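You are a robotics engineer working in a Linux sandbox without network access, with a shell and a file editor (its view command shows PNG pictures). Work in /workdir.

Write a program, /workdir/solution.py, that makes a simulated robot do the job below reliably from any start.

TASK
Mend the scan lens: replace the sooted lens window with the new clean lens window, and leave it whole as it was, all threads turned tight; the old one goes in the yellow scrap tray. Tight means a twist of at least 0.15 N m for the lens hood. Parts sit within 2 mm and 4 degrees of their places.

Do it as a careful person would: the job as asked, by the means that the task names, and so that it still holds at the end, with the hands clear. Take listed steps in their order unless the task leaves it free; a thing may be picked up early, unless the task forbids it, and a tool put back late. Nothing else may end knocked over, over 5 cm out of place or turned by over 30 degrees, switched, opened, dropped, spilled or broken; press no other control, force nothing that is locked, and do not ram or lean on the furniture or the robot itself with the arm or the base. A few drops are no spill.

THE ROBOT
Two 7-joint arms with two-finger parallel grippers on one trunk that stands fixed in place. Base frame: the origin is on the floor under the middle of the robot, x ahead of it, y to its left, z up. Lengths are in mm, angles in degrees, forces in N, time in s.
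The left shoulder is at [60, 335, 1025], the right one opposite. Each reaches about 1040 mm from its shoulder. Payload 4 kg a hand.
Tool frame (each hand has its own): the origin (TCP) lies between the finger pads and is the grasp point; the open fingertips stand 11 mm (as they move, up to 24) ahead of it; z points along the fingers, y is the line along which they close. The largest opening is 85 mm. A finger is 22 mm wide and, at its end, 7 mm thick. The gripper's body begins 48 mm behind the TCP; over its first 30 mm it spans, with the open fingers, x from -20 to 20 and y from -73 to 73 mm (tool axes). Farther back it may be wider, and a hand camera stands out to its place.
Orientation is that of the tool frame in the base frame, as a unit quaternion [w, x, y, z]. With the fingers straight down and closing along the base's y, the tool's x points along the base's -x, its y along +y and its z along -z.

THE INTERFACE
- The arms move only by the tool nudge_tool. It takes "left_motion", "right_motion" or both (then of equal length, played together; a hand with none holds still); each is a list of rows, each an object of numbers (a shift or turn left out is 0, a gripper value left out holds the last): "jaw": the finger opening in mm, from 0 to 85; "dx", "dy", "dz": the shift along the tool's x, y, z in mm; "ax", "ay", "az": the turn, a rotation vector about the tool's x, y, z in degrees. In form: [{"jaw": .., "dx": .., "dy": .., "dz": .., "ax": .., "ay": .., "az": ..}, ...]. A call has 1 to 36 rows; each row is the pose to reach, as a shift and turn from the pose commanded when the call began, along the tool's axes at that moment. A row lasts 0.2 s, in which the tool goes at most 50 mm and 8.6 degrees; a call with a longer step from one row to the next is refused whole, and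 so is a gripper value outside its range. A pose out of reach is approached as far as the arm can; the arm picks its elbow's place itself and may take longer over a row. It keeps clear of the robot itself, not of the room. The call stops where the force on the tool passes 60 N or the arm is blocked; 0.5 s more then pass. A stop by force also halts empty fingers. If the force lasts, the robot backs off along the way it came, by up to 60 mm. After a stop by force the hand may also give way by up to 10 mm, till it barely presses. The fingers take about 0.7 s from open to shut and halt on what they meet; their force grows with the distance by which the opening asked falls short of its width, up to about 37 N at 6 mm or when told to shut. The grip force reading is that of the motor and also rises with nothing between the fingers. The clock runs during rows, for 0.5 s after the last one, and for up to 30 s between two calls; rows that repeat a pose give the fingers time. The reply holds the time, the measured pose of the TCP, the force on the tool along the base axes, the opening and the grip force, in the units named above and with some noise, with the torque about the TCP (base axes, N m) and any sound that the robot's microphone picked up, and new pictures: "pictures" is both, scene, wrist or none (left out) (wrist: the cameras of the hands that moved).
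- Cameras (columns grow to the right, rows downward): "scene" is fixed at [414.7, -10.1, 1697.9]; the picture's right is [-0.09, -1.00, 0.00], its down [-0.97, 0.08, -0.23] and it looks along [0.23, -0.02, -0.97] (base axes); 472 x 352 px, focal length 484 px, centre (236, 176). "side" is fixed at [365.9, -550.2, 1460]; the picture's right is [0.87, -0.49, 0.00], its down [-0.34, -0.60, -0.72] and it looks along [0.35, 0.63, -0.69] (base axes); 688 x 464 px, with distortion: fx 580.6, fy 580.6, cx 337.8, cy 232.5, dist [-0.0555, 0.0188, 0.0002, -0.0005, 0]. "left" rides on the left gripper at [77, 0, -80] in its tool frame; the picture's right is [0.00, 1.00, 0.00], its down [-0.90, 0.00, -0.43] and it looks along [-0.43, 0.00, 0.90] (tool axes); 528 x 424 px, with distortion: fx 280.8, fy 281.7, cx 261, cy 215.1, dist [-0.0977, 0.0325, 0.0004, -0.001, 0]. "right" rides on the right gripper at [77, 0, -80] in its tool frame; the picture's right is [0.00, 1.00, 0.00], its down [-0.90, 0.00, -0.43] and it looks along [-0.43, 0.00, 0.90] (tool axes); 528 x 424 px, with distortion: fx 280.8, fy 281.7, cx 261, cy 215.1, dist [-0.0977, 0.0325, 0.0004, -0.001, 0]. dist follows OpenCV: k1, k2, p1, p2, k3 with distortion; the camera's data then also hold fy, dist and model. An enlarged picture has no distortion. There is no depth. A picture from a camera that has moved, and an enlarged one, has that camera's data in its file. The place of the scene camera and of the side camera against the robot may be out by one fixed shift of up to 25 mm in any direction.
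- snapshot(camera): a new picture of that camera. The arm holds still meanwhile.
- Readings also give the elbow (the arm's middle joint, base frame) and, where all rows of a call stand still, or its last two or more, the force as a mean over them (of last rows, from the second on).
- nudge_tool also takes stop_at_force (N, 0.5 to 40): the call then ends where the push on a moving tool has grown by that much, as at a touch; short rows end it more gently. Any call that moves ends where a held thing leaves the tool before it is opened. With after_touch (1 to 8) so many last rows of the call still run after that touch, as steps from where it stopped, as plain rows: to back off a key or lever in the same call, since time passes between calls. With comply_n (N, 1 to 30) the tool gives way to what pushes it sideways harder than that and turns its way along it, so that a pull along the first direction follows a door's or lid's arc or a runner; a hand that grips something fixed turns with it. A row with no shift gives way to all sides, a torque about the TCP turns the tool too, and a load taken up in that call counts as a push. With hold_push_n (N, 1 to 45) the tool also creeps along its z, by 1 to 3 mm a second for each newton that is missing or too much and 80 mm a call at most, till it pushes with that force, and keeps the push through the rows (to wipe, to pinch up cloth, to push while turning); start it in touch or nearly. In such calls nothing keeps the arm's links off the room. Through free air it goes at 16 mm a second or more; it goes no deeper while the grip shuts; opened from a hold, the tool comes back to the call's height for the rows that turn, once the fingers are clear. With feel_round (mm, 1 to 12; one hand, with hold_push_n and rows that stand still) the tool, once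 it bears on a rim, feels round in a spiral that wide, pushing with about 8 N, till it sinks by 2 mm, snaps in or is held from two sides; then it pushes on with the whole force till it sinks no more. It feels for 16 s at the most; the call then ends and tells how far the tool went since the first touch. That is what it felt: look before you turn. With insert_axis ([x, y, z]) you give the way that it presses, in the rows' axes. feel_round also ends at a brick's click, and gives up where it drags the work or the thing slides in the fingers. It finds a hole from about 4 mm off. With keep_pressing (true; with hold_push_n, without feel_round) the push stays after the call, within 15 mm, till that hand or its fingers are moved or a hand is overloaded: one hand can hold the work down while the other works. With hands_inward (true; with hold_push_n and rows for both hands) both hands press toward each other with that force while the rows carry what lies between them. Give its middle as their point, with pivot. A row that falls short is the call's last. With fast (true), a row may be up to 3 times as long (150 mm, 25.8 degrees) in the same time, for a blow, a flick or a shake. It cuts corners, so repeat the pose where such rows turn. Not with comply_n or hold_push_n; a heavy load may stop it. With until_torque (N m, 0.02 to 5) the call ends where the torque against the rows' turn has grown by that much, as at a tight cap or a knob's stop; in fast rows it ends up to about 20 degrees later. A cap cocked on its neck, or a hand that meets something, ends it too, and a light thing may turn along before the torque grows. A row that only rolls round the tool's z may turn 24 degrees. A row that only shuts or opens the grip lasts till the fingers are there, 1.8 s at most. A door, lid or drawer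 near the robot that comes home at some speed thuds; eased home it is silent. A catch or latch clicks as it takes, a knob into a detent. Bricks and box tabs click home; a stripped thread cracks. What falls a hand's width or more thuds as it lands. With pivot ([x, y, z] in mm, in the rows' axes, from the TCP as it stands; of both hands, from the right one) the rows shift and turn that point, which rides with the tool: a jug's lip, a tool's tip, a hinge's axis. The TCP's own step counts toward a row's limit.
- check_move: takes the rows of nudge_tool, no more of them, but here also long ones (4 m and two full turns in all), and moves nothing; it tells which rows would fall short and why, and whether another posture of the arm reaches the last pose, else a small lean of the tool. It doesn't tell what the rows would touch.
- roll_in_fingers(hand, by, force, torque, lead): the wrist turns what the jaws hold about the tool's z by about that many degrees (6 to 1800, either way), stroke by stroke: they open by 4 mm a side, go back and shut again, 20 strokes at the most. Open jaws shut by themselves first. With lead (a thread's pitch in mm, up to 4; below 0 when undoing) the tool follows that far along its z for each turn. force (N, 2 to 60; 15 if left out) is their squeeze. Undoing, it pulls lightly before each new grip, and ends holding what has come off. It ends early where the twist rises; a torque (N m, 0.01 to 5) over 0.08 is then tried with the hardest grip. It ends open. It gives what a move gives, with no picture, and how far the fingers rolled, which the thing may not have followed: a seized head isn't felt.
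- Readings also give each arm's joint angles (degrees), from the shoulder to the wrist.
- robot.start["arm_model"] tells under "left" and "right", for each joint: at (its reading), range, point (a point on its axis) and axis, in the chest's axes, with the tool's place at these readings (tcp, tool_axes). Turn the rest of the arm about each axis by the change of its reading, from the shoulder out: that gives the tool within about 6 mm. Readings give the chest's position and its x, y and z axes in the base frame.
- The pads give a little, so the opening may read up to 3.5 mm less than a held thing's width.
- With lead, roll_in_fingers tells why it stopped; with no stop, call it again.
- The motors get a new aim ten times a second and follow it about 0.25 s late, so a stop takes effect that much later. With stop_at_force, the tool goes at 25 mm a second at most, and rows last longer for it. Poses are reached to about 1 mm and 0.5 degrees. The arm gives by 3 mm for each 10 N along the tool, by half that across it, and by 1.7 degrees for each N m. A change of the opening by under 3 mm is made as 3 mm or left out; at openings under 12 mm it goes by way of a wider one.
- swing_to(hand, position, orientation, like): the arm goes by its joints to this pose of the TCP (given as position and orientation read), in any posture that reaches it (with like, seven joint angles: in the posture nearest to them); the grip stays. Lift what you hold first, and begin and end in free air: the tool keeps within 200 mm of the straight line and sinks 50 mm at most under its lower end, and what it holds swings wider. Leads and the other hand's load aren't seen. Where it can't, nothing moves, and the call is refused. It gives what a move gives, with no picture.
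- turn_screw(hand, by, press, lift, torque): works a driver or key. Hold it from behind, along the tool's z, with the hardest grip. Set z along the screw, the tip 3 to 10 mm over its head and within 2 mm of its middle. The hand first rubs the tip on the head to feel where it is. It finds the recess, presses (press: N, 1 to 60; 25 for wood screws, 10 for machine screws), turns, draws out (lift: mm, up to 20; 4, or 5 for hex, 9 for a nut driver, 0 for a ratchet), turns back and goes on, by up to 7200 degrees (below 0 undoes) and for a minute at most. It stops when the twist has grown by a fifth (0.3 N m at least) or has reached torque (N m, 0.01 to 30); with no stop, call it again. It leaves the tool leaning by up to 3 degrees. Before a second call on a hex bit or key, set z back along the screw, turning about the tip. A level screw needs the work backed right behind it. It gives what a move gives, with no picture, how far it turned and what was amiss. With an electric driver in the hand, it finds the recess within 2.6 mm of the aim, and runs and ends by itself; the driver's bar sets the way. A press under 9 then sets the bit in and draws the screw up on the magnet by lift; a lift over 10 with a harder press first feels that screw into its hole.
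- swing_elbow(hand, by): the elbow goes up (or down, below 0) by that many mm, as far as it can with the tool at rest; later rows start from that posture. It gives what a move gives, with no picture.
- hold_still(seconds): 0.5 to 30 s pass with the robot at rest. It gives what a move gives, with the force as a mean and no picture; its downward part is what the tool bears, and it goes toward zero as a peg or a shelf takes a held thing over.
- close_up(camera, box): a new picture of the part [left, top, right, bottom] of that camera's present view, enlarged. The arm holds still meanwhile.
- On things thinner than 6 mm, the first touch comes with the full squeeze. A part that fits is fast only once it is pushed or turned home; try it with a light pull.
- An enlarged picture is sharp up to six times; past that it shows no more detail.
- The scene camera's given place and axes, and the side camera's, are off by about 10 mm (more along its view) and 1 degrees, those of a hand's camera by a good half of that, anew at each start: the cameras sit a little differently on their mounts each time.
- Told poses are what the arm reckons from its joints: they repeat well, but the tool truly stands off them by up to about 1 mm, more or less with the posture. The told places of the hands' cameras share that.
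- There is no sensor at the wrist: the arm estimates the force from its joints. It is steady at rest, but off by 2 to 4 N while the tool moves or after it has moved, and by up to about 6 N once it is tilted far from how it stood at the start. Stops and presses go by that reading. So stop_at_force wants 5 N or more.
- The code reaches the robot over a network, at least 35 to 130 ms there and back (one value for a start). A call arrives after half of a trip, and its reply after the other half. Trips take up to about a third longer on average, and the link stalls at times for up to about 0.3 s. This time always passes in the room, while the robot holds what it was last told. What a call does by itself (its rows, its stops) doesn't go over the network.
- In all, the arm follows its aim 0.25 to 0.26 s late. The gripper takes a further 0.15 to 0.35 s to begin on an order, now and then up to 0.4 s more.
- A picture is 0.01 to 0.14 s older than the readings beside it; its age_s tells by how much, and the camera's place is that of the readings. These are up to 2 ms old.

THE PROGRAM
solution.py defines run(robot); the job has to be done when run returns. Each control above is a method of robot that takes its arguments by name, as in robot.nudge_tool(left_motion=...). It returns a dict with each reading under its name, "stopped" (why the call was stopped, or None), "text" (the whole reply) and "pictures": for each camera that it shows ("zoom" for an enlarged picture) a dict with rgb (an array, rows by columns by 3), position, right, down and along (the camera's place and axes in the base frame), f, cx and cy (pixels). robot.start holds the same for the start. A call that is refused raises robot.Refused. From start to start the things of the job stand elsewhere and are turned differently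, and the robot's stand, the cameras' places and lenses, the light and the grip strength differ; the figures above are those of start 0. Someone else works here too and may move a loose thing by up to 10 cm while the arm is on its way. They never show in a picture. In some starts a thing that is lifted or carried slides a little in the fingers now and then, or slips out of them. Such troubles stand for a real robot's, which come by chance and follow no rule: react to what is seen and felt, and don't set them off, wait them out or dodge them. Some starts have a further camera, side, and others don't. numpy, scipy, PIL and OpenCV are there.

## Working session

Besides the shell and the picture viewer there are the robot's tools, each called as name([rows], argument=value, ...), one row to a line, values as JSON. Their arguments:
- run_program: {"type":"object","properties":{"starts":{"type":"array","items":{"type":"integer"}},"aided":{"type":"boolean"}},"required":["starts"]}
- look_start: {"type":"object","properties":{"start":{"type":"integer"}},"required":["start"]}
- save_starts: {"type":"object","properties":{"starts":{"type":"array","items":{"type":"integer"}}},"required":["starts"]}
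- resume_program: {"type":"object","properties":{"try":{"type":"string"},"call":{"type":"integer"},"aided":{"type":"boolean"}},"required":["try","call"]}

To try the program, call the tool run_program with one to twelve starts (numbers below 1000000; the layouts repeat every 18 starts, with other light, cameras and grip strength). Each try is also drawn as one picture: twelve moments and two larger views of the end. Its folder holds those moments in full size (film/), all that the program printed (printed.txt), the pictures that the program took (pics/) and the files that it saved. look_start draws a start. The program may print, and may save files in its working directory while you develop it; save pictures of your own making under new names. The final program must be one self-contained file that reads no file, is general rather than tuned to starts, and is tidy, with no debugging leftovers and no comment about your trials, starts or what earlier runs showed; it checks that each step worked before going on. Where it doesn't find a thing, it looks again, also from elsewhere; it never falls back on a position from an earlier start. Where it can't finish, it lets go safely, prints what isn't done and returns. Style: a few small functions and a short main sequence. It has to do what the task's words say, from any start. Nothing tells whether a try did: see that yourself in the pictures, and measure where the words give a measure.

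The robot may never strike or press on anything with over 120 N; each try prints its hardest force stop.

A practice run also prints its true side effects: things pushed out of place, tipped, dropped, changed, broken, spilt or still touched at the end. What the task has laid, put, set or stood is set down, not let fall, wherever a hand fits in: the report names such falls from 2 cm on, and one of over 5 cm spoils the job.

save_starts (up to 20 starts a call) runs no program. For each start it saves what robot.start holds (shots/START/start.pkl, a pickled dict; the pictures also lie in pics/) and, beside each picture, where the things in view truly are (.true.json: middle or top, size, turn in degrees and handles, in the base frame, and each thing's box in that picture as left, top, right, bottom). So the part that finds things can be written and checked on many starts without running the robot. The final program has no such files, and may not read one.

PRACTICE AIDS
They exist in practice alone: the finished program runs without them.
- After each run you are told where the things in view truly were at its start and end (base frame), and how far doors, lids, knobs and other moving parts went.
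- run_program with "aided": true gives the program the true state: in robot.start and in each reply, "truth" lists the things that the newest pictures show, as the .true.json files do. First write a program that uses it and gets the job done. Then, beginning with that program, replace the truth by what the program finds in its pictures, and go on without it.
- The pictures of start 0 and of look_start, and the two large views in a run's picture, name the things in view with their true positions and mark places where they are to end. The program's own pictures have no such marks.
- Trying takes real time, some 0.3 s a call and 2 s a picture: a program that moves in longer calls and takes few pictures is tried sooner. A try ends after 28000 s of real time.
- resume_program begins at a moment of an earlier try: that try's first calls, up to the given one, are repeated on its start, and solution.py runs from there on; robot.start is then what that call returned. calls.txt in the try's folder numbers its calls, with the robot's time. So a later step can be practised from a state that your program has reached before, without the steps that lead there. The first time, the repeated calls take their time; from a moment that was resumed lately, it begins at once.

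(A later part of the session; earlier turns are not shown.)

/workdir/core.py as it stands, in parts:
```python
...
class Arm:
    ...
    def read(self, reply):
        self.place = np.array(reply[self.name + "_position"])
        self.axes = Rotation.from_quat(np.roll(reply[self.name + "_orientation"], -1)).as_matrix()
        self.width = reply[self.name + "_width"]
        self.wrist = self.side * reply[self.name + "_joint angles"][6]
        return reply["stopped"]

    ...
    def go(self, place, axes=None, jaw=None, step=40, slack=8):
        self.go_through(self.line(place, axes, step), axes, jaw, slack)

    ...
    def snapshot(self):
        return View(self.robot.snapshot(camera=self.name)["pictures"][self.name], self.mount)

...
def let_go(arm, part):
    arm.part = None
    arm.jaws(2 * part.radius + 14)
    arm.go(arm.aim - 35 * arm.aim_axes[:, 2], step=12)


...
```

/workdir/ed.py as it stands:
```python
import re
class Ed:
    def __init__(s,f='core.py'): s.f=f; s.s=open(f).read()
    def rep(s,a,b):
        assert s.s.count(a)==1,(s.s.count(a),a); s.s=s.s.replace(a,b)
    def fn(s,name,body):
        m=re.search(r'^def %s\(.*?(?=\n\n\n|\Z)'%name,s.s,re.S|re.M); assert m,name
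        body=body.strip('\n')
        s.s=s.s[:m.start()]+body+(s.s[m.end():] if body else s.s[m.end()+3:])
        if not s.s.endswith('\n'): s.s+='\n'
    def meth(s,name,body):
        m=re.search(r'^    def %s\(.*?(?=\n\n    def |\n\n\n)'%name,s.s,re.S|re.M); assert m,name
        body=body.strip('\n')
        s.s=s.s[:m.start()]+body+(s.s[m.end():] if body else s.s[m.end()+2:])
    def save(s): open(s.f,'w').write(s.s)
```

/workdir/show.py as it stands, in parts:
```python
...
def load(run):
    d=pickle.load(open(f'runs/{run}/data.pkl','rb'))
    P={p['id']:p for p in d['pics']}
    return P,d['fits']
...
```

```bash
cd /workdir && python3 - <<'E'
import glob,re,numpy as np
n=0
for f in sorted(glob.glob('runs/0[12]*_start*/log.txt')):
    if int(f[5:8])<17 or int(f[5:8]) in (18,19,20): continue
    L=open(f).read().split('\n')
    n+=sum('] ease_in ' in l and '->' not in l for l in L)
    for i,l in enumerate(L):
        if 'feel_round' in l:
            calls=[(j,x) for j,x in enumerate(L) if ' . ' in x]
            k=[j for j,_ in calls].index(i)
            g=lambda x:(np.array(eval(re.search(r'(\[[-\d., ]+\]) z',x)[1])),int(re.match(r'\[\d+ (\d+)s',x)[1]),re.search(r'F (\[.*?\])',x)[1],re.search(r' w ([\d.]+)',x)[1])
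            a,b,c,d=[g(calls[k+o][1]) for o in (-1,0,1,2)]
            print(f[5:-8],l[:5],'w',a[3],'z',a[0][2],'->',b[0][2],f'{b[1]-a[1]}s','xy',(b[0]-a[0])[:2].round(1),'after',(d[0]-b[0]).round(1),'F',b[2],l.split('touch:')[-1][:60],[x[-5:] for x in L[i:i+5] if 'ease_in ->' in x])
print(n)
E
```

```text
021_start28 [157  w 43.2 z 841.7 -> 832.9 3s xy [ 0.9 -0.9] after [-0.3 -0.5 35.1] F [0.2, 0.0, 0.6]  [1.0, -0.8, -8.7] stopped in row 2 (right hand): it sank an ['True ']
021_start32 [193  w 35.6 z 829.1 -> 825.0 10s xy [-0.1  0. ] after [ 1.   0.1 35.1] F [0.6, -1.5, 1.2]  [0.0, 0.3, -4.1] stopped in row 2 (right hand): it sank and ['True ']
021_start67 [184  w 35.7 z 830.1 -> 826.9 7s xy [-1.5 -1. ] after [-0.3 -0.1 35.3] F [0.5, -0.1, 1.0]  [-1.3, -1.0, 0.5] stopped in row 2 (right hand): it sank an ['True ']
022_start86 [173  w 35.7 z 828.2 -> 824.3 6s xy [-1.2 -0.5] after [-1.6 -0.6 34.1] F [0.4, 0.1, -0.2]  [-1.0, -0.5, 0.3] stopped in row 2 (right hand): it sank an ['True ']
022_start90 [148  w 35.7 z 829.8 -> 826.2 8s xy [0.8 0.6] after [ 0.7  0.6 35.1] F [-1.5, -0.2, 1.7]  [0.8, 0.5, -3.8] stopped in row 2 (right hand): it sank and ['True ']
022_start93 [146  w 35.5 z 829.8 -> 827.0 8s xy [-0.5 -1.1] after [-0.3 -0.5 35.3] F [0.3, 1.4, -0.6]  [-0.6, -1.2, 0.5] stopped in row 2 (right hand): it sank an ['True ']
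025_start16 [246  w 35.5 z 830.6 -> 825.9 17s xy [0.4 0.5] after [-3.  -8.8 30.6] F [1.6, 9.9, 8.5]  [-0.8, -0.3, 0.0] ['True ']
125
```

```bash
cd /workdir && python3 - <<'E'
from ed import Ed
e=Ed('core.py')
e.rep("    arm.go(arm.aim - 35 * arm.aim_axes[:, 2], step=12)","    arm.go(arm.aim - 35 * arm.aim_axes[:, 2], step=12, slack=20)")
e.save()
E
awk 'length>100{print FILENAME": "FNR": "length}' core.py; python3 - <<'E'
import ast,re
s=open('/workdir/core.py').read(); t=ast.parse(s)
names=[n.name for n in ast.walk(t) if isinstance(n,(ast.FunctionDef,ast.ClassDef))]+[x.id for n in t.body if isinstance(n,ast.Assign) for x in ast.walk(n.targets[0]) if isinstance(x,ast.Name)]
print('unused',[n for n in names if len(re.findall(r'\b'+n+r'\b',s))<2])
print('longest',sorted(((n.end_lineno-n.lineno+1,n.name) for n in ast.walk(t) if isinstance(n,ast.FunctionDef)),reverse=True)[:8])
E
grep -n "#" core.py | grep -v "^.*# ---"
```

```text
unused []
longest [(24, 'follow'), (22, 'survey'), (19, 'find_part'), (19, 'calibrate'), (16, 'unscrew'), (16, 'grasp'), (16, 'fit'), (16, 'carry')]
14:# circles: (radius, height) of the edges that show; seat: height of the part's foot over the
15:# bench when it rests on the lens; grip: height of the TCP over its foot when it is held.
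26:HOOD_HOME = 53          # foot of the hood over the bench when it is screwed down
28:TIGHT = 0.3             # twice the twist asked for, and too little to turn the lens on the bench
30:HAND_LENGTH = 310       # from the wrist to the TCP
31:FINGERTIP = 22          # from the TCP to the tips of the half-shut fingers
32:REACH = 718             # level distance from the shoulder up to which an upright hand works well
36:SEEN = 0.66             # share of a part's edges that has to show in the picture
329:        # The measured pose scatters about the commanded one, so their mean difference is drift.
536:    # Any oval passes for a tilted part, so the more tilt, the more of its edge has to show.
711:    # The fingers centre the part, so any offset toward one of them is the camera's error.
```

```bash
cd /workdir && python3 - <<'E'
import glob,re,numpy as np,pickle,collections
U=[];T=[];H=[];S=collections.Counter()
for f in sorted(glob.glob('runs/0[12]*_start*/log.txt')):
    if int(f[5:8]) not in (17,21,22,25): continue
    L=open(f).read()
    for m in re.finditer(r"roll_ .*?'by': (-?\d+).*?'torque': ([\d.]+).*?(stopped: .*)?$",L,re.M): S[m[1],m[2],re.sub(r'[\d.]+','#',m[3] or '')[:150]]+=1
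    P=pickle.load(open(f[:-7]+'data.pkl','rb'))['pics']
    def yaw(p,n):
        return next((t['yaw'] for t in p['truth'] or [] if t['name']==n),None)
    ys=[(p['stack'],yaw(p,'scan lens'),yaw(p,'lens hood')) for p in P if yaw(p,'scan lens') is not None]
    a=[y for y in ys if 'take_off' in y[0] and 'draw_near' not in y[0]]; b=[y for y in ys if 'screw_on' in y[0]]
    if not a or len(b)<4: continue
    U.append(a[-1][1]-a[0][1]); T.append(b[-1][1]-b[-3][1])
    if b[-1][2] is not None: H.append((b[-1][2]-b[-1][1]+180)%360-180)
print('unscrew',sorted(U)); print('tighten',sorted(T))
for k,v in S.items(): print(v,k)
E
```

```text
unscrew [0.0, 0.0, 0.0, 0.0, 0.0, 0.0, 0.0, 0.0, 0.0, 0.0, 0.0, 0.0, 0.0, 0.0, 0.0, 0.0, 0.0, 0.0, 1.0, 1.0, 2.0, 2.0, 2.0, 2.0, 2.0, 3.0, 4.0, 4.0, 4.0, 5.0, 6.0, 6.0, 7.0, 7.0, 8.0, 10.0]
tighten [-11.0, -8.0, -6.0, -5.0, -5.0, -3.0, -2.0, -2.0, -2.0, -2.0, -2.0, -2.0, -1.0, -1.0, -1.0, -1.0, -1.0, -1.0, -1.0, -1.0, -1.0, -1.0, -1.0, -1.0, 0.0, 0.0, 0.0, 0.0, 0.0, 0.0, 0.0, 0.0, 0.0, 0.0, 0.0, 0.0]
38 ('-1800', '0.3', '')
19 ('-1800', '0.15', 'stopped: it has come off its thread and is still held')
36 ('1800', '0.3', '')
36 ('1800', '0.3', 'stopped: the twist at the wrist rose to the torque asked for')
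20 ('-1800', '0.15', 'stopped: the twist at the wrist rose to the torque asked for')
2 ('-1800', '0.3', 'stopped: the twist at the wrist rose to the torque asked for')
1 ('-1800', '0.39', '')
```

```bash
cd /workdir && sed -i 's/^TIGHT = 0.3             # twice.*/TIGHT = 0.3             # twice the twist asked for, since the arm only estimates it/' core.py && cp core.py solution.py && cp core.py core_026.py && python3 -c "import solution"
```

```text
(no output)
```

run_program(starts=[100,101,102,103,104,105,106,107,108,109,110,111])

```text
start 100: the program ran to its end; ended at 508 s after 208 calls; force stops 0; side effects: none; picture: runs/026_start100/film.png
truly, at the start (base frame, mm): scan lens middle [665.0, 7.0, 770.0], turned -142.0 degrees; clean lens window middle [540.0, -95.0, 753.0], turned 74.0 degrees; window collar middle [665.0, 7.0, 808.0], turned -142.0 degrees; lens hood middle [665.0, 7.0, 806.0], turned -142.0 degrees; sooted lens window middle [665.0, 7.0, 803.0], turned -142.0 degrees; lens scrap top [810.0, 102.0, 744.0], turned -146.0 degrees; lens parts board middle [532.0, -192.0, 743.0], turned -148.0 degrees; scan lens leaflet middle [737.0, -316.0, 873.0], turned -134.0 degrees; yellow scrap tray middle [810.0, 102.0, 753.0], turned -146.0 degrees
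truly, at the end (base frame, mm): scan lens middle [664.0, 7.0, 770.0], turned -142.0 degrees; clean lens window middle [664.0, 7.0, 803.0], turned 57.0 degrees; window collar middle [664.0, 7.0, 808.0], turned -129.0 degrees; lens hood middle [664.0, 7.0, 805.0], turned -146.0 degrees; sooted lens window middle [799.0, 103.0, 751.0], turned -138.0 degrees; lens scrap top [809.0, 103.0, 744.0], turned -147.0 degrees; lens parts board middle [532.0, -193.0, 743.0], turned -148.0 degrees; scan lens leaflet middle [737.0, -316.0, 873.0], turned -134.0 degrees; amber laser shield middle [846.0, -457.0, 1060.0], slid to 165.0 (shut 0.0, open 165.0); filter plug middle [516.0, -361.0, 628.0], turned -45.0 degrees
truly, parts that move: amber laser shield slides from 0 (shut) to 165 (open) mm: 165 at the start, 165 to 165 on the way, 165 at the end
The scan lens is mended and the sooted window lies in the scrap tray.

start 101: the program ran to its end; ended at 605 s after 287 calls; force stops 0; side effects: none; picture: runs/026_start101/film.png
truly, at the start (base frame, mm): scan lens middle [647.0, -88.0, 770.0], turned -138.0 degrees; clean lens window middle [731.0, -263.0, 753.0], turned -14.0 degrees; window collar middle [647.0, -88.0, 808.0], turned -138.0 degrees; lens hood middle [647.0, -88.0, 806.0], turned -138.0 degrees; sooted lens window middle [647.0, -88.0, 803.0], turned -138.0 degrees; lens scrap top [670.0, 98.0, 744.0], turned -112.0 degrees; lens parts board middle [676.0, -293.0, 743.0], turned -83.0 degrees; yellow scrap tray middle [670.0, 98.0, 753.0], turned -112.0 degrees
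truly, at the end (base frame, mm): scan lens middle [646.0, -88.0, 770.0], turned -137.0 degrees; clean lens window middle [646.0, -88.0, 803.0], turned 75.0 degrees; window collar middle [646.0, -88.0, 808.0], turned -152.0 degrees; lens hood middle [646.0, -88.0, 805.0], turned -99.0 degrees; sooted lens window middle [669.0, 97.0, 751.0], turned 125.0 degrees; lens scrap top [671.0, 98.0, 744.0], turned -112.0 degrees; lens parts board middle [677.0, -292.0, 743.0], turned -83.0 degrees
Setback: the fingers missed the sooted window
Setback: the left arm fell short
The scan lens is mended and the sooted window lies in the scrap tray.

start 102: the program ran to its end; ended at 500 s after 211 calls; force stops 0; side effects: none; picture: runs/026_start102/film.png
truly, at the start (base frame, mm): scan lens middle [660.0, 23.0, 770.0], turned -81.0 degrees; clean lens window middle [690.0, -166.0, 753.0], turned -144.0 degrees; window collar middle [660.0, 23.0, 808.0], turned -81.0 degrees; lens hood middle [660.0, 23.0, 806.0], turned -81.0 degrees; sooted lens window middle [660.0, 23.0, 803.0], turned -81.0 degrees; lens scrap top [727.0, 231.0, 744.0], turned -119.0 degrees; lens parts board middle [713.0, -245.0, 743.0], turned -81.0 degrees; yellow scrap tray middle [727.0, 231.0, 753.0], turned -119.0 degrees
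truly, at the end (base frame, mm): scan lens middle [660.0, 23.0, 770.0], turned -81.0 degrees; clean lens window middle [660.0, 23.0, 803.0], turned -130.0 degrees; window collar middle [660.0, 23.0, 808.0], turned -82.0 degrees; lens hood middle [660.0, 23.0, 805.0], turned -77.0 degrees; sooted lens window middle [725.0, 229.0, 751.0], turned -62.0 degrees; lens scrap top [728.0, 231.0, 744.0], turned -119.0 degrees; lens parts board middle [713.0, -245.0, 743.0], turned -81.0 degrees
The scan lens is mended and the sooted window lies in the scrap tray.

start 103: the program ran to its end; ended at 618 s after 333 calls; force stops 0; side effects: none; picture: runs/026_start103/film.png
truly, at the start (base frame, mm): scan lens middle [614.0, -51.0, 770.0], turned -136.0 degrees; clean lens window middle [564.0, -261.0, 752.0], turned -26.0 degrees; window collar middle [614.0, -51.0, 808.0], turned -136.0 degrees; lens hood middle [614.0, -51.0, 806.0], turned -136.0 degrees; sooted lens window middle [614.0, -51.0, 803.0], turned -136.0 degrees; lens scrap top [676.0, 182.0, 744.0], turned -67.0 degrees; lens parts board middle [657.0, -263.0, 743.0], turned -98.0 degrees; yellow scrap tray middle [676.0, 182.0, 753.0], turned -67.0 degrees; scan lens leaflet middle [895.0, -195.0, 873.0], turned -90.0 degrees
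truly, at the end (base frame, mm): scan lens middle [613.0, -52.0, 770.0], turned -128.0 degrees; clean lens window middle [613.0, -51.0, 803.0], turned -11.0 degrees; window collar middle [613.0, -51.0, 808.0], turned -130.0 degrees; lens hood middle [613.0, -52.0, 805.0], turned -95.0 degrees; sooted lens window middle [673.0, 182.0, 751.0], turned -107.0 degrees; lens scrap top [676.0, 182.0, 744.0], turned -67.0 degrees; lens parts board middle [657.0, -263.0, 743.0], turned -98.0 degrees; yellow scrap tray middle [676.0, 182.0, 753.0], turned -67.0 degrees
truly, parts that move: amber laser shield slides from 0 (shut) to 165 (open) mm: 165 at the start, 165 to 165 on the way, 165 at the end
Setback: stopped in row 3 (left hand): the held thing left the tool
Setback: stopped in row 1 (right hand): the held thing left the tool
Setback: stopped in row 1 (right hand): the held thing left the tool
The scan lens is mended and the sooted window lies in the scrap tray.

start 104: the program ran to its end; ended at 498 s after 214 calls; force stops 0; side effects: none; picture: runs/026_start104/film.png
truly, at the start (base frame, mm): scan lens middle [612.0, -122.0, 770.0], turned -106.0 degrees; clean lens window middle [689.0, -361.0, 753.0], turned -114.0 degrees; window collar middle [612.0, -122.0, 808.0], turned -106.0 degrees; lens hood middle [612.0, -122.0, 806.0], turned -106.0 degrees; sooted lens window middle [612.0, -122.0, 803.0], turned -106.0 degrees; lens scrap top [611.0, 123.0, 744.0], turned -100.0 degrees; yellow scrap tray middle [611.0, 123.0, 753.0], turned -100.0 degrees; lens parts board middle [655.0, -337.0, 743.0], turned -91.0 degrees; grey spacer middle [838.0, 84.0, 748.0], turned -90.0 degrees; metal card middle [869.0, 41.0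, 743.0], turned -90.0 degrees; metal card middle [868.0, 40.0, 740.0], turned -90.0 degrees; grey spacer middle [897.0, 84.0, 748.0], turned -90.0 degrees
truly, at the end (base frame, mm): scan lens middle [611.0, -121.0, 770.0], turned -116.0 degrees; clean lens window middle [611.0, -121.0, 803.0], turned -102.0 degrees; window collar middle [611.0, -121.0, 808.0], turned -118.0 degrees; lens hood middle [611.0, -121.0, 805.0], turned -64.0 degrees; sooted lens window middle [610.0, 122.0, 751.0], turned -88.0 degrees; lens scrap top [611.0, 123.0, 744.0], turned -100.0 degrees; lens parts board middle [655.0, -337.0, 743.0], turned -91.0 degrees; yellow scrap tray middle [611.0, 123.0, 753.0], turned -100.0 degrees
The scan lens is mended and the sooted window lies in the scrap tray.

start 105: the program ran to its end; ended at 507 s after 216 calls; force stops 0; side effects: none; picture: runs/026_start105/film.png
truly, at the start (base frame, mm): scan lens middle [631.0, -82.0, 770.0], turned -118.0 degrees; clean lens window middle [618.0, -219.0, 753.0], turned -27.0 degrees; window collar middle [631.0, -82.0, 808.0], turned -118.0 degrees; lens hood middle [631.0, -82.0, 806.0], turned -118.0 degrees; sooted lens window middle [631.0, -82.0, 803.0], turned -118.0 degrees; lens scrap top [643.0, 125.0, 744.0], turned -130.0 degrees; yellow scrap tray middle [643.0, 125.0, 753.0], turned -130.0 degrees; lens parts board middle [671.0, -293.0, 743.0], turned -101.0 degrees; grey spacer middle [838.0, 133.0, 748.0], turned -90.0 degrees
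truly, at the end (base frame, mm): scan lens middle [631.0, -82.0, 770.0], turned -119.0 degrees; clean lens window middle [631.0, -82.0, 803.0], turned -19.0 degrees; window collar middle [631.0, -81.0, 808.0], turned -120.0 degrees; lens hood middle [631.0, -82.0, 805.0], turned 96.0 degrees; sooted lens window middle [642.0, 126.0, 751.0], turned -100.0 degrees; lens scrap top [643.0, 125.0, 744.0], turned -130.0 degrees; lens parts board middle [671.0, -293.0, 743.0], turned -101.0 degrees
The scan lens is mended and the sooted window lies in the scrap tray.

start 106: the program ran to its end; ended at 561 s after 250 calls; force stops 0; side effects: none; picture: runs/026_start106/film.png
truly, at the start (base frame, mm): scan lens middle [738.0, 114.0, 770.0], turned -53.0 degrees; clean lens window middle [673.0, -75.0, 753.0], turned -176.0 degrees; window collar middle [738.0, 114.0, 808.0], turned -53.0 degrees; lens hood middle [738.0, 114.0, 806.0], turned -53.0 degrees; sooted lens window middle [738.0, 114.0, 803.0], turned -53.0 degrees; lens scrap top [700.0, 370.0, 744.0], turned -105.0 degrees; lens parts board middle [669.0, -141.0, 743.0], turned -81.0 degrees; yellow scrap tray middle [700.0, 370.0, 753.0], turned -105.0 degrees
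truly, at the end (base frame, mm): scan lens middle [737.0, 113.0, 770.0], turned -54.0 degrees; clean lens window middle [737.0, 113.0, 803.0], turned 56.0 degrees; window collar middle [737.0, 113.0, 808.0], turned -54.0 degrees; lens hood middle [737.0, 113.0, 805.0], turned -78.0 degrees; sooted lens window middle [697.0, 365.0, 751.0], turned -30.0 degrees; lens scrap top [700.0, 370.0, 744.0], turned -105.0 degrees; yellow scrap tray middle [700.0, 370.0, 753.0], turned -105.0 degrees
Setback: stopped in row 5 (left hand): the held thing left the tool
The scan lens is mended and the sooted window lies in the scrap tray.

start 107: the program ran to its end; ended at 518 s after 218 calls; force stops 0; side effects: none; picture: runs/026_start107/film.png
truly, at the start (base frame, mm): scan lens middle [615.0, -77.0, 770.0], turned -86.0 degrees; clean lens window middle [730.0, -256.0, 753.0], turned -86.0 degrees; window collar middle [615.0, -77.0, 808.0], turned -86.0 degrees; lens hood middle [615.0, -77.0, 806.0], turned -86.0 degrees; sooted lens window middle [615.0, -77.0, 803.0], turned -86.0 degrees; lens scrap top [585.0, 92.0, 744.0], turned -95.0 degrees; lens parts board middle [659.0, -318.0, 743.0], turned -81.0 degrees; yellow scrap tray middle [585.0, 92.0, 753.0], turned -95.0 degrees; scan lens leaflet middle [890.0, -240.0, 873.0], turned -90.0 degrees
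truly, at the end (base frame, mm): scan lens middle [615.0, -77.0, 770.0], turned -85.0 degrees; clean lens window middle [615.0, -77.0, 803.0], turned -71.0 degrees; window collar middle [615.0, -77.0, 808.0], turned -87.0 degrees; lens hood middle [615.0, -77.0, 805.0], turned -38.0 degrees; sooted lens window middle [583.0, 90.0, 751.0], turned -69.0 degrees; lens scrap top [585.0, 92.0, 744.0], turned -95.0 degrees; lens parts board middle [659.0, -318.0, 743.0], turned -81.0 degrees
The scan lens is mended and the sooted window lies in the scrap tray.

start 108: the program ran to its end; ended at 483 s after 218 calls; force stops 0; side effects: none; picture: runs/026_start108/film.png
truly, at the start (base frame, mm): scan lens middle [659.0, 24.0, 770.0], turned -92.0 degrees; clean lens window middle [619.0, -230.0, 753.0], turned -103.0 degrees; window collar middle [659.0, 24.0, 808.0], turned -92.0 degrees; lens hood middle [659.0, 24.0, 806.0], turned -92.0 degrees; sooted lens window middle [659.0, 24.0, 803.0], turned -92.0 degrees; lens scrap top [653.0, 195.0, 744.0], turned -75.0 degrees; lens parts board middle [606.0, -238.0, 743.0], turned -90.0 degrees; yellow scrap tray middle [653.0, 195.0, 753.0], turned -75.0 degrees
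truly, at the end (base frame, mm): scan lens middle [659.0, 24.0, 770.0], turned -92.0 degrees; clean lens window middle [658.0, 24.0, 803.0], turned -85.0 degrees; window collar middle [658.0, 23.0, 808.0], turned -94.0 degrees; lens hood middle [659.0, 24.0, 805.0], turned -113.0 degrees; sooted lens window middle [653.0, 193.0, 751.0], turned -78.0 degrees; lens scrap top [653.0, 195.0, 744.0], turned -75.0 degrees; lens parts board middle [606.0, -238.0, 743.0], turned -90.0 degrees; yellow scrap tray middle [653.0, 195.0, 753.0], turned -75.0 degrees
The scan lens is mended and the sooted window lies in the scrap tray.

start 109: the program ran to its end; ended at 518 s after 210 calls; force stops 0; side effects: none; picture: runs/026_start109/film.png
truly, at the start (base frame, mm): scan lens middle [660.0, -29.0, 770.0], turned -123.0 degrees; clean lens window middle [469.0, -143.0, 753.0], turned -96.0 degrees; window collar middle [660.0, -29.0, 808.0], turned -123.0 degrees; lens hood middle [660.0, -29.0, 806.0], turned -123.0 degrees; sooted lens window middle [660.0, -29.0, 803.0], turned -123.0 degrees; lens scrap top [840.0, 131.0, 744.0], turned -128.0 degrees; lens parts board middle [533.0, -148.0, 743.0], turned -133.0 degrees; scan lens leaflet middle [732.0, -300.0, 873.0], turned -133.0 degrees; filter plug middle [516.0, -361.0, 628.0], turned -45.0 degrees; amber laser shield middle [846.0, -457.0, 1060.0], slid to 165.0 (shut 0.0, open 165.0); yellow scrap tray middle [840.0, 131.0, 753.0], turned -128.0 degrees
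truly, at the end (base frame, mm): scan lens middle [660.0, -30.0, 770.0], turned -116.0 degrees; clean lens window middle [660.0, -30.0, 803.0], turned -97.0 degrees; window collar middle [660.0, -30.0, 808.0], turned 169.0 degrees; lens hood middle [660.0, -30.0, 805.0], turned -88.0 degrees; sooted lens window middle [831.0, 131.0, 751.0], turned -99.0 degrees; lens scrap top [838.0, 133.0, 744.0], turned -128.0 degrees; scan lens leaflet middle [732.0, -300.0, 873.0], turned -133.0 degrees; lens parts board middle [533.0, -148.0, 743.0], turned -133.0 degrees; amber laser shield middle [846.0, -457.0, 1060.0], slid to 165.0 (shut 0.0, open 165.0); filter plug middle [516.0, -361.0, 628.0], turned -45.0 degrees
truly, parts that move: amber laser shield slides from 0 (shut) to 165 (open) mm: 165 at the start, 165 to 165 on the way, 165 at the end
The scan lens is mended and the sooted window lies in the scrap tray.

start 110: the program ran to its end; ended at 504 s after 214 calls; force stops 0; side effects: none; picture: runs/026_start110/film.png
truly, at the start (base frame, mm): scan lens middle [626.0, 21.0, 770.0], turned -51.0 degrees; clean lens window middle [646.0, -177.0, 753.0], turned 98.0 degrees; window collar middle [626.0, 21.0, 808.0], turned -51.0 degrees; lens hood middle [626.0, 21.0, 806.0], turned -51.0 degrees; sooted lens window middle [626.0, 21.0, 803.0], turned -51.0 degrees; lens scrap top [637.0, 217.0, 744.0], turned -63.0 degrees; yellow scrap tray middle [637.0, 217.0, 753.0], turned -63.0 degrees; lens parts board middle [633.0, -196.0, 743.0], turned -87.0 degrees; grey spacer middle [838.0, 183.0, 748.0], turned -90.0 degrees
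truly, at the end (base frame, mm): scan lens middle [624.0, 21.0, 770.0], turned -49.0 degrees; clean lens window middle [624.0, 21.0, 803.0], turned 111.0 degrees; window collar middle [624.0, 20.0, 808.0], turned -52.0 degrees; lens hood middle [624.0, 21.0, 805.0], turned -34.0 degrees; sooted lens window middle [635.0, 216.0, 751.0], turned -30.0 degrees; lens scrap top [637.0, 217.0, 744.0], turned -63.0 degrees; yellow scrap tray middle [637.0, 217.0, 753.0], turned -63.0 degrees; lens parts board middle [633.0, -196.0, 743.0], turned -87.0 degrees
The scan lens is mended and the sooted window lies in the scrap tray.

start 111: the program ran to its end; ended at 509 s after 220 calls; force stops 0; side effects: none; picture: runs/026_start111/film.png
truly, at the start (base frame, mm): scan lens middle [619.0, -6.0, 770.0], turned -95.0 degrees; clean lens window middle [660.0, -221.0, 753.0], turned 98.0 degrees; window collar middle [619.0, -6.0, 808.0], turned -95.0 degrees; lens hood middle [619.0, -6.0, 806.0], turned -95.0 degrees; sooted lens window middle [619.0, -6.0, 803.0], turned -95.0 degrees; lens scrap top [591.0, 214.0, 744.0], turned -98.0 degrees; lens parts board middle [640.0, -207.0, 743.0], turned -113.0 degrees; yellow scrap tray middle [591.0, 214.0, 753.0], turned -98.0 degrees
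truly, at the end (base frame, mm): scan lens middle [618.0, -6.0, 770.0], turned -94.0 degrees; clean lens window middle [618.0, -6.0, 803.0], turned 120.0 degrees; window collar middle [618.0, -6.0, 808.0], turned -95.0 degrees; lens hood middle [618.0, -6.0, 805.0], turned -56.0 degrees; sooted lens window middle [589.0, 214.0, 751.0], turned -75.0 degrees; lens scrap top [591.0, 214.0, 744.0], turned -98.0 degrees; yellow scrap tray middle [591.0, 214.0, 753.0], turned -98.0 degrees; lens parts board middle [640.0, -207.0, 743.0], turned -113.0 degrees
truly, parts that move: amber laser shield slides from 0 (shut) to 165 (open) mm: 165 at the start, 165 to 165 on the way, 165 at the end
The scan lens is mended and the sooted window lies in the scrap tray.
```

```bash
cd /workdir && ls runs/026_start101 runs/026_start101/pics | head -150 | tr '\n' ' ' | sed 's/[0-9_a-z]*\.json //g'; echo; sed -n '100,190p' runs/026_start101/calls.txt | awk '{printf "%s:%s:%s ",$1,$2,substr($4,1,4)}'; echo; grep -B1 roll runs/026_start105/calls.txt | tr '\n' ' '; python3 - <<'E'
import glob,json,numpy as np
for f in sorted(glob.glob('runs/026_start101/pics/*.json')):
    d=json.load(open(f))
    if 'position' in d: print(f.split('/')[-1][:-5],np.round(d['position']).astype(int).tolist(),end='; ')
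E
```

```text
runs/026_start101: calls.txt film film.png pics printed.txt solution.py  runs/026_start101/pics: 000_left.png 000_right.png 000_scene.png 000_side.png 009_left.png 012_zoom.png 017_zoom.png 020_zoom.png 024_zoom.png 028_zoom.png 032_zoom.png 037_zoom.png 041_zoom.png 045_zoom.png 049_zoom.png 053_zoom.png 057_left.png 058_left.png 060_zoom.png 061_right.png 064_zoom.png 066_zoom.png 068_zoom.png 072_left.png 073_right.png 075_zoom.png 077_zoom.png 079_zoom.png 080_left.png 081_right.png 086_zoom.png 109_zoom.png 116_zoom.png 123_zoom.png 127_zoom.png 135_left.png 139_zoom.png 146_zoom.png 155_zoom.png 167_left.png 169_zoom.png 170_left.png 172_zoom.png 175_zoom.png 177_zoom.png 179_zoom.png 181_zoom.png 183_zoom.png 185_zoom.png 187_zoom.png 189_zoom.png 191_zoom.png 193_zoom.png 194_right.png 196_zoom.png 198_zoom.png 200_zoom.png 203_zoom.png 205_zoom.png 206_left.png 210_zoom.png 217_zoom.png 223_zoom.png 227_left.png 231_zoom.png 239_zoom.png 241_zoom.png 247_zoom.png 249_zoom.png 254_zoom.png 
100:278.2:nudg 101:279.3:hold 102:279.4:clos 103:282.2:nudg 104:283.3:hold 105:283.4:clos 106:288.7:nudg 107:289.9:nudg 108:291.1:nudg 109:292.3:nudg 110:294.5:nudg 111:297.2:nudg 112:297.3:snap 113:299.4:nudg 114:301.8:nudg 115:302.9:hold 116:302.9:clos 117:304.3:nudg 118:305.5:nudg 119:306.9:nudg 120:308.1:nudg 121:310.2:nudg 122:311.2:hold 123:311.4:clos 124:319.3:nudg 125:320.5:nudg 126:321.7:nudg 127:322.9:nudg 128:326.0:nudg 129:330.4:nudg 130:331.5:hold 131:331.6:clos 132:333.5:nudg 133:334.7:nudg 134:336.1:nudg 135:337.8:nudg 136:339.8:nudg 137:340.9:nudg 138:342.5:nudg 139:345.5:nudg 140:347.5:nudg 141:350.2:nudg 142:350.4:snap 143:351.5:hold 144:351.6:clos 145:351.9:snap 146:353.2:hold 147:353.3:clos 148:354.6:hold 149:354.7:clos 150:356.1:hold 151:356.2:clos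 152:357.5:hold 153:357.6:clos 154:359.0:hold 155:359.1:clos 156:360.4:hold 157:360.5:clos 158:361.9:hold 159:362.0:clos 160:363.4:hold 161:363.5:clos 162:364.9:hold 163:365.0:clos 164:366.4:hold 165:366.4:clos 166:367.9:hold 167:368.0:clos 168:368.4:snap 169:369.6:hold 170:369.7:clos 171:371.0:hold 172:371.1:clos 173:372.5:hold 174:372.6:clos 175:374.0:hold 176:374.1:clos 177:375.5:hold 178:375.6:clos 179:375.9:snap 180:378.0:nudg 181:380.8:nudg 182:382.0:hold 183:382.1:clos 184:384.7:nudg 185:385.9:nudg 186:387.1:nudg 187:389.2:nudg 188:391.2:nudg 189:392.3:hold 190:392.4:clos 
69 97.6 s nudge_tool 70 169.9 s roll_in_fingers -- 74 174.6 s nudge_tool 75 228.6 s roll_in_fingers -- 198 398.4 s nudge_tool 199 465.7 s roll_in_fingers -- 203 476.5 s nudge_tool 204 493.3 s roll_in_fingers 000_left [372, 99, 1135]; 000_right [410, -239, 1114]; 000_scene [359, 14, 1656]; 000_side [319, 505, 1343]; 009_left [486, 143, 1141]; 012_zoom [486, 142, 1141]; 017_zoom [492, -38, 1000]; 020_zoom [570, -93, 947]; 024_zoom [647, -151, 964]; 028_zoom [712, -90, 965]; 032_zoom [653, -47, 976]; 037_zoom [497, -89, 1021]; 041_zoom [582, -57, 968]; 045_zoom [672, -18, 961]; 049_zoom [723, -98, 960]; 053_zoom [656, -125, 977]; 057_left [486, 141, 1141]; 058_left [486, 141, 1141]; 060_zoom [486, 141, 1140]; 061_right [485, -141, 1140]; 064_zoom [485, -141, 1140]; 066_zoom [485, -141, 1140]; 068_zoom [485, -141, 1140]; 072_left [430, 257, 1140]; 073_right [430, -258, 1140]; 075_zoom [430, -258, 1140]; 077_zoom [430, -258, 1140]; 079_zoom [430, -258, 1140]; 080_left [430, 257, 1140]; 081_right [430, -258, 1140]; 086_zoom [577, -53, 948]; 109_zoom [591, -214, 890]; 116_zoom [578, -52, 947]; 123_zoom [578, -53, 946]; 127_zoom [668, -260, 887]; 135_left [484, 143, 1141]; 139_zoom [578, -53, 948]; 146_zoom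 [570, 73, 910]; 155_zoom [588, -81, 922]; 167_left [487, 142, 1141]; 169_zoom [487, 142, 1141]; 170_left [487, 142, 1141]; 172_zoom [487, 142, 1141]; 175_zoom [487, 142, 1141]; 177_zoom [487, 142, 1141]; 179_zoom [487, 142, 1141]; 181_zoom [487, 142, 1141]; 183_zoom [487, 142, 1141]; 185_zoom [487, 142, 1141]; 187_zoom [487, 142, 1141]; 189_zoom [487, 142, 1141]; 191_zoom [487, 142, 1141]; 193_zoom [487, 142, 1141]; 194_right [484, -142, 1140]; 196_zoom [484, -142, 1140]; 198_zoom [484, -142, 1140]; 200_zoom [484, -142, 1140]; 203_zoom [484, -142, 1140]; 205_zoom [484, -142, 1140]; 206_left [487, 142, 1141]; 210_zoom [590, -71, 923]; 217_zoom [602, 59, 891]; 223_zoom [601, 59, 887]; 227_left [486, 142, 1140]; 231_zoom [771, -195, 906]; 239_zoom [578, -54, 934]; 241_zoom [578, -54, 935]; 247_zoom [578, -53, 940]; 249_zoom [578, -53, 940]; 254_zoom [651, -271, 907]; 261_zoom [577, -52, 934]; 263_zoom [577, -52, 934]; 269_zoom [577, -53, 939]; 271_zoom [577, -53, 939]; 276_zoom [590, -213, 907]; 283_zoom [578, -52, 943]; 285_zoom [578, -52, 943]; 291_zoom [577, -52, 938]; 293_zoom [577, -52, 938]; 298_zoom [578, -53, 948]; 317_zoom [578, -53, 935]; 319_zoom [578, -53, 935]; 
```

View /workdir/runs/026_start101/film.png

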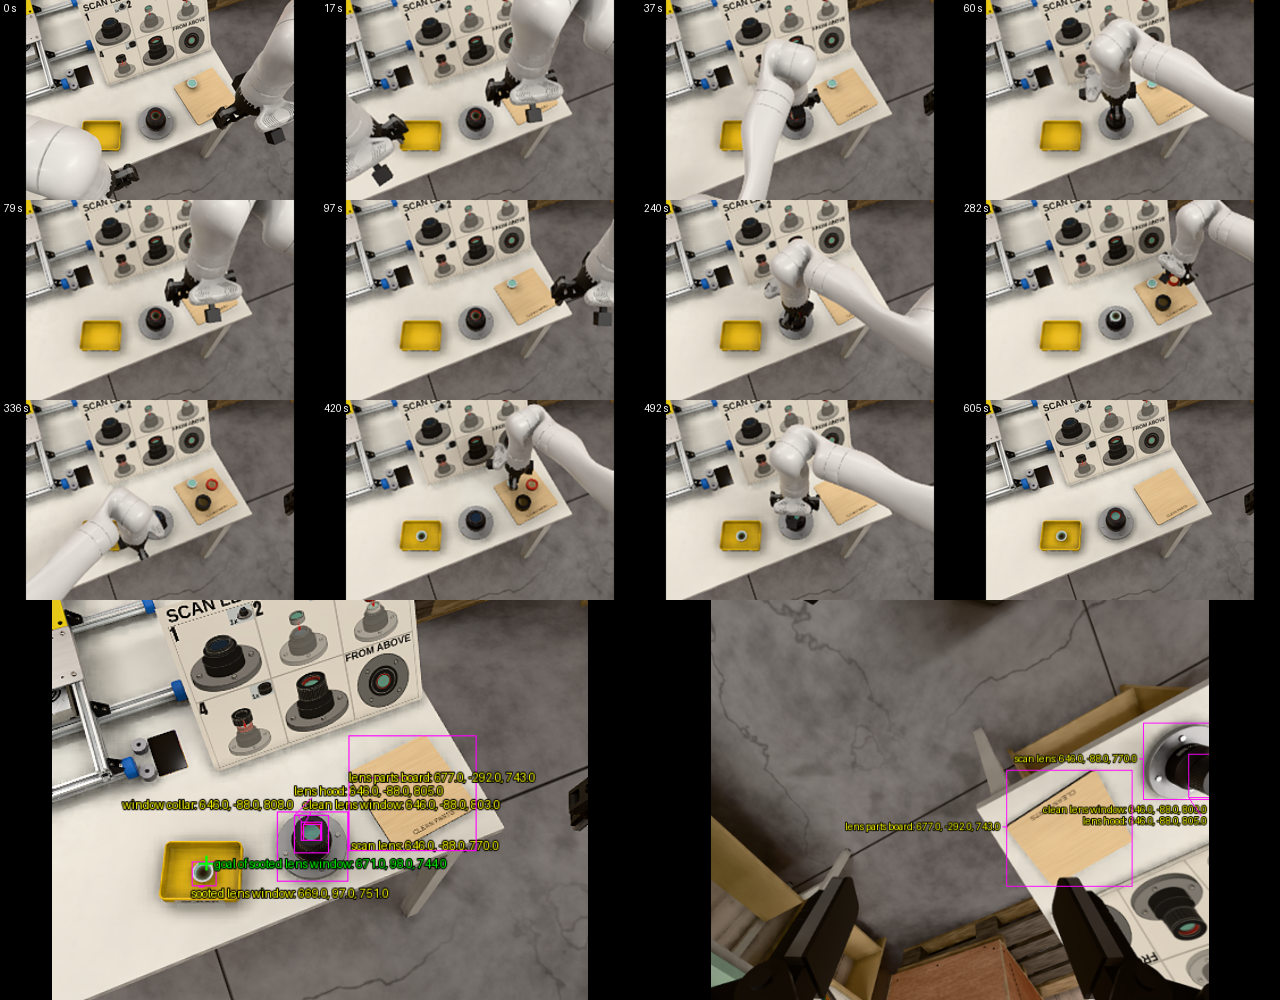

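```bash
cd /workdir && cat > solution.py <<'E'
import numpy as np
def show(r,h,tag):
    print(tag,r[h+'_position'],'w',r[h+'_width'],'F',r[h+'_contact_force'],'Tz',r[h+'_torque'][2],'j4,7',r[h+'_joint angles'][3],r[h+'_joint angles'][6],r['stopped'])
def run(robot):
    s=robot.start
    if s['clock']<400:
        show(s,'left','start')
        r=robot.snapshot(camera='left'); print([(t['name'],t['centre'],t['tilt']) for t in r['truth'] if 'sooted' in t['name'] or 'yellow' in t['name']])
        for rows in ([{'jaw':22}],[{'jaw':36}],[{'dz':-18*i} for i in range(1,6)]):
            r=robot.nudge_tool(left_motion=rows,pictures='wrist'); show(r,'left',str(rows[-1])); print([(t['centre'],t['tilt']) for t in r['truth'] if 'sooted' in t['name']])
        return
    show(robot.nudge_tool(right_motion=[{'dz':5*i,'jaw':72} for i in range(1,7)]+[{'dz':33}]),'right','down')
    show(robot.nudge_tool(right_motion=[{'jaw':40}]),'right','shut')
    for i in range(4):
        show(robot.nudge_tool(right_motion=[{'az':3},{'az':3},{'az':3}]),'right','tighten 3')
E
```

```text
(no output)
```

resume_program(try="026_start101", call=133, aided=true)

```text
start 101: the program ran to its end; ended at 340 s after 4 calls; force stops 0; side effects: none; picture: runs/027_start101/film.png
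truly, at the start (base frame, mm): scan lens middle [647.0, -88.0, 770.0], turned -138.0 degrees; clean lens window middle [731.0, -263.0, 753.0], turned -14.0 degrees; window collar middle [647.0, -88.0, 808.0], turned -138.0 degrees; lens hood middle [647.0, -88.0, 806.0], turned -138.0 degrees; sooted lens window middle [647.0, -88.0, 803.0], turned -138.0 degrees; lens scrap top [670.0, 98.0, 744.0], turned -112.0 degrees; lens parts board middle [676.0, -293.0, 743.0], turned -83.0 degrees; yellow scrap tray middle [670.0, 98.0, 753.0], turned -112.0 degrees
truly, at the end (base frame, mm): scan lens middle [647.0, -88.0, 770.0], turned -136.0 degrees; clean lens window middle [731.0, -263.0, 753.0], turned -14.0 degrees; window collar middle [701.0, -329.0, 753.0], turned -172.0 degrees; lens hood middle [647.0, -265.0, 759.0], turned -52.0 degrees; sooted lens window middle [603.0, 3.0, 747.0], turned 174.0 degrees; lens scrap top [670.0, 98.0, 744.0], turned -112.0 degrees; yellow scrap tray middle [670.0, 98.0, 753.0], turned -112.0 degrees; lens parts board middle [676.0, -293.0, 743.0], turned -83.0 degrees; grey spacer middle [888.0, 133.0, 748.0], turned -90.0 degrees; metal card middle [919.0, 91.0, 743.0], turned -90.0 degrees; metal card middle [918.0, 90.0, 740.0], turned -90.0 degrees; scan lens leaflet middle [940.0, -190.0, 873.0], turned -90.0 degrees; grey spacer middle [947.0, 133.0, 748.0], turned -90.0 degrees
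start [588.1, -2.2, 773.5] w 57.5 F [-2.2, 0.2, 8.3] Tz 0.11 j4,7 63.5 28.6 None
[('sooted lens window', [617.0, 4.0, 747.0], 0), ('yellow scrap tray', [670.0, 98.0, 753.0], 0)]
{'jaw': 22} [589.2, -3.1, 778.4] w 22.1 F [-0.1, 0.9, 13.9] Tz -0.17 j4,7 63.6 28.7 None
[([603.0, 3.0, 747.0], 0)]
{'jaw': 36} [589.3, -3.2, 778.6] w 36.4 F [-1.0, 1.6, 0.2] Tz -0.11 j4,7 63.7 28.6 None
[([603.0, 3.0, 747.0], 0)]
{'dz': -90} [586.1, -1.6, 857.3] w 36.4 F [-2.6, 0.8, -0.7] Tz -0.07 j4,7 59.2 32.0 None
[([603.0, 3.0, 747.0], 0)]
```

resume_program(try="026_start105", call=214, aided=true)

```text
start 105: the program ran to its end; ended at 510 s after 6 calls; force stops 0; side effects: lens hood is still touched; picture: runs/028_start105/film.png
truly, at the start (base frame, mm): scan lens middle [631.0, -82.0, 770.0], turned -118.0 degrees; clean lens window middle [618.0, -219.0, 753.0], turned -27.0 degrees; window collar middle [631.0, -82.0, 808.0], turned -118.0 degrees; lens hood middle [631.0, -82.0, 806.0], turned -118.0 degrees; sooted lens window middle [631.0, -82.0, 803.0], turned -118.0 degrees; lens scrap top [643.0, 125.0, 744.0], turned -130.0 degrees; yellow scrap tray middle [643.0, 125.0, 753.0], turned -130.0 degrees; lens parts board middle [671.0, -293.0, 743.0], turned -101.0 degrees; grey spacer middle [838.0, 133.0, 748.0], turned -90.0 degrees
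truly, at the end (base frame, mm): scan lens middle [631.0, -82.0, 770.0], turned -119.0 degrees; clean lens window middle [631.0, -82.0, 803.0], turned -22.0 degrees; window collar middle [631.0, -81.0, 808.0], turned -125.0 degrees; lens hood middle [631.0, -82.0, 805.0], turned 85.0 degrees; sooted lens window middle [642.0, 126.0, 751.0], turned -100.0 degrees; lens scrap top [643.0, 125.0, 744.0], turned -130.0 degrees; yellow scrap tray middle [643.0, 125.0, 753.0], turned -130.0 degrees; lens parts board middle [671.0, -293.0, 743.0], turned -101.0 degrees; scan lens leaflet middle [890.0, -190.0, 873.0], turned -90.0 degrees; metal card middle [869.0, 91.0, 743.0], turned -90.0 degrees; metal card middle [869.0, 91.0, 741.0], turned -91.0 degrees; grey spacer middle [838.0, 133.0, 748.0], turned -90.0 degrees; grey spacer middle [897.0, 133.0, 748.0], turned -90.0 degrees; filter plug middle [770.0, -391.0, 628.0], turned 0.0 degrees
truly, parts that move: amber laser shield slides from 0 (shut) to 165 (open) mm: 165 at the start, 165 to 165 on the way, 165 at the end
down [633.2, -82.9, 820.9] w 71.9 F [0.0, 1.7, -0.2] Tz 0.18 j4,7 61.0 113.1 None
shut [633.3, -82.6, 821.1] w 54.1 F [0.0, 1.6, 0.2] Tz 0.14 j4,7 61.0 113.1 None
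tighten 3 [633.3, -82.7, 821.1] w 54.1 F [1.0, 1.0, -0.1] Tz 0.35 j4,7 61.0 110.8 None
tighten 3 [633.3, -82.8, 821.0] w 54.1 F [0.5, -0.1, -1.6] Tz 0.44 j4,7 60.9 108.0 None
tighten 3 [633.2, -83.0, 821.0] w 54.1 F [1.6, 2.1, 0.1] Tz 0.33 j4,7 61.0 105.6 None
tighten 3 [633.0, -82.9, 821.0] w 54.1 F [-1.8, -0.8, 0.8] Tz 0.41 j4,7 60.9 102.8 None
```

```bash
cd /workdir && cat > solution.py <<'E'
import numpy as np
def run(robot):
    robot.nudge_tool(right_motion=[{'dz':5*i,'jaw':72} for i in range(1,7)]+[{'dz':33}])
    r=robot.nudge_tool(right_motion=[{'jaw':40}]); j0=r['right_joint angles'][6]
    out=[]
    for sense,n in ((-1,25),(1,42)):
        for i in range(n):
            r=robot.nudge_tool(right_motion=[{'az':sense*4}])
            out.append((sense,j0-r['right_joint angles'][6],r['right_torque'][2]))
            if sense>0 and i>22 and i%3==0:
                t=robot.snapshot(camera='right')['truth']; print(round(out[-1][1]),[(x['name'][-4:],x['yaw']) for x in t if x['name'] in('scan lens','lens hood')])
    for s in (-1,1): print(s,' '.join(f'{a:.0f}:{t:.2f}' for k,a,t in out if k==s))
    robot.nudge_tool(right_motion=[{'jaw':72}])
E
python3 - <<'E'
import glob,re,numpy as np,pickle
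T=[]
for f in sorted(glob.glob('runs/0[12]*_start*/data.pkl')):
    if int(f[5:8]) not in (15,17,21,22,24,25): continue
    P=pickle.load(open(f,'rb'))['pics']
    yaw=lambda p,n: next((t['yaw'] for t in p['truth'] or [] if t['name']==n),np.nan)
    b=[yaw(p,'lens hood')-yaw(p,'scan lens') for p in P if 'screw_on' in p['stack'] and 'check_seat' in p['stack']]
    b=[x for x in b if x==x]
    L=open(f[:-8]+'log.txt').read()
    if len(b)>=2 and re.search(r'check_seat +\w+ lens hood 53',L):
        d=[x for x in b if abs(x-b[-1])>3]
        if d: T.append(int((d[-1]-b[-1])%360))
print(sorted(T))
E
```

```text
[53, 54, 54, 54, 54, 55, 55, 55, 55, 56, 56, 56, 56, 56, 57, 57, 57, 58, 58, 58, 58, 58, 59, 59, 59, 60, 60, 61, 61, 61, 61, 61, 62, 62, 62, 62, 63, 64, 64, 64, 64, 65, 65, 66, 67, 67, 67, 68, 68]
```

resume_program(try="026_start105", call=214, aided=true)

```text
start 105: the program ran to its end; ended at 563 s after 76 calls; force stops 0; side effects: none; picture: runs/029_start105/film.png
truly, at the start (base frame, mm): scan lens middle [631.0, -82.0, 770.0], turned -118.0 degrees; clean lens window middle [618.0, -219.0, 753.0], turned -27.0 degrees; window collar middle [631.0, -82.0, 808.0], turned -118.0 degrees; lens hood middle [631.0, -82.0, 806.0], turned -118.0 degrees; sooted lens window middle [631.0, -82.0, 803.0], turned -118.0 degrees; lens scrap top [643.0, 125.0, 744.0], turned -130.0 degrees; yellow scrap tray middle [643.0, 125.0, 753.0], turned -130.0 degrees; lens parts board middle [671.0, -293.0, 743.0], turned -101.0 degrees; grey spacer middle [838.0, 133.0, 748.0], turned -90.0 degrees
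truly, at the end (base frame, mm): scan lens middle [633.0, -81.0, 770.0], turned -147.0 degrees; clean lens window middle [633.0, -81.0, 803.0], turned -56.0 degrees; window collar middle [633.0, -81.0, 808.0], turned -163.0 degrees; lens hood middle [633.0, -81.0, 805.0], turned 41.0 degrees; sooted lens window middle [642.0, 126.0, 751.0], turned -100.0 degrees; lens scrap top [643.0, 125.0, 744.0], turned -130.0 degrees; yellow scrap tray middle [643.0, 125.0, 753.0], turned -130.0 degrees; lens parts board middle [671.0, -293.0, 743.0], turned -101.0 degrees; scan lens leaflet middle [890.0, -190.0, 873.0], turned -90.0 degrees; metal card middle [868.0, 90.0, 740.0], turned -90.0 degrees; metal card middle [869.0, 91.0, 743.0], turned -90.0 degrees; grey spacer middle [838.0, 133.0, 748.0], turned -90.0 degrees; grey spacer middle [897.0, 133.0, 748.0], turned -90.0 degrees; filter plug middle [770.0, -391.0, 628.0], turned 0.0 degrees
37 [('lens', -121.0), ('hood', 81.0)]
49 [('lens', -124.0), ('hood', 73.0)]
61 [('lens', -127.0), ('hood', 68.0)]
73 [('lens', -129.0), ('hood', 63.0)]
85 [('lens', -134.0), ('hood', 57.0)]
97 [('lens', -141.0), ('hood', 47.0)]
-1 -3:0.03 -7:-0.07 -11:0.11 -14:0.09 -18:0.11 -21:0.14 -25:0.11 -29:0.12 -32:-0.01 -36:0.14 -40:0.02 -44:0.08 -47:0.05 -51:-0.01 -55:0.10 -58:0.12 -62:0.05 -62:-0.02 -62:0.00 -62:0.02 -62:0.09 -62:0.08 -62:0.09 -62:0.13 -62:0.11
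1 -58:0.14 -54:0.23 -50:0.17 -46:0.16 -42:0.01 -38:0.14 -34:0.17 -30:0.16 -26:0.13 -22:0.15 -19:0.12 -15:0.16 -11:0.32 -6:0.32 -3:0.34 2:0.47 6:0.52 9:0.48 13:0.37 17:0.54 21:0.35 25:0.45 29:0.58 33:0.52 37:0.39 41:0.53 45:0.48 49:0.56 53:0.48 57:0.54 61:0.35 65:0.44 69:0.52 73:0.42 77:0.45 81:0.49 85:0.42 89:0.10 94:0.21 97:0.23 101:0.40 106:0.05
```

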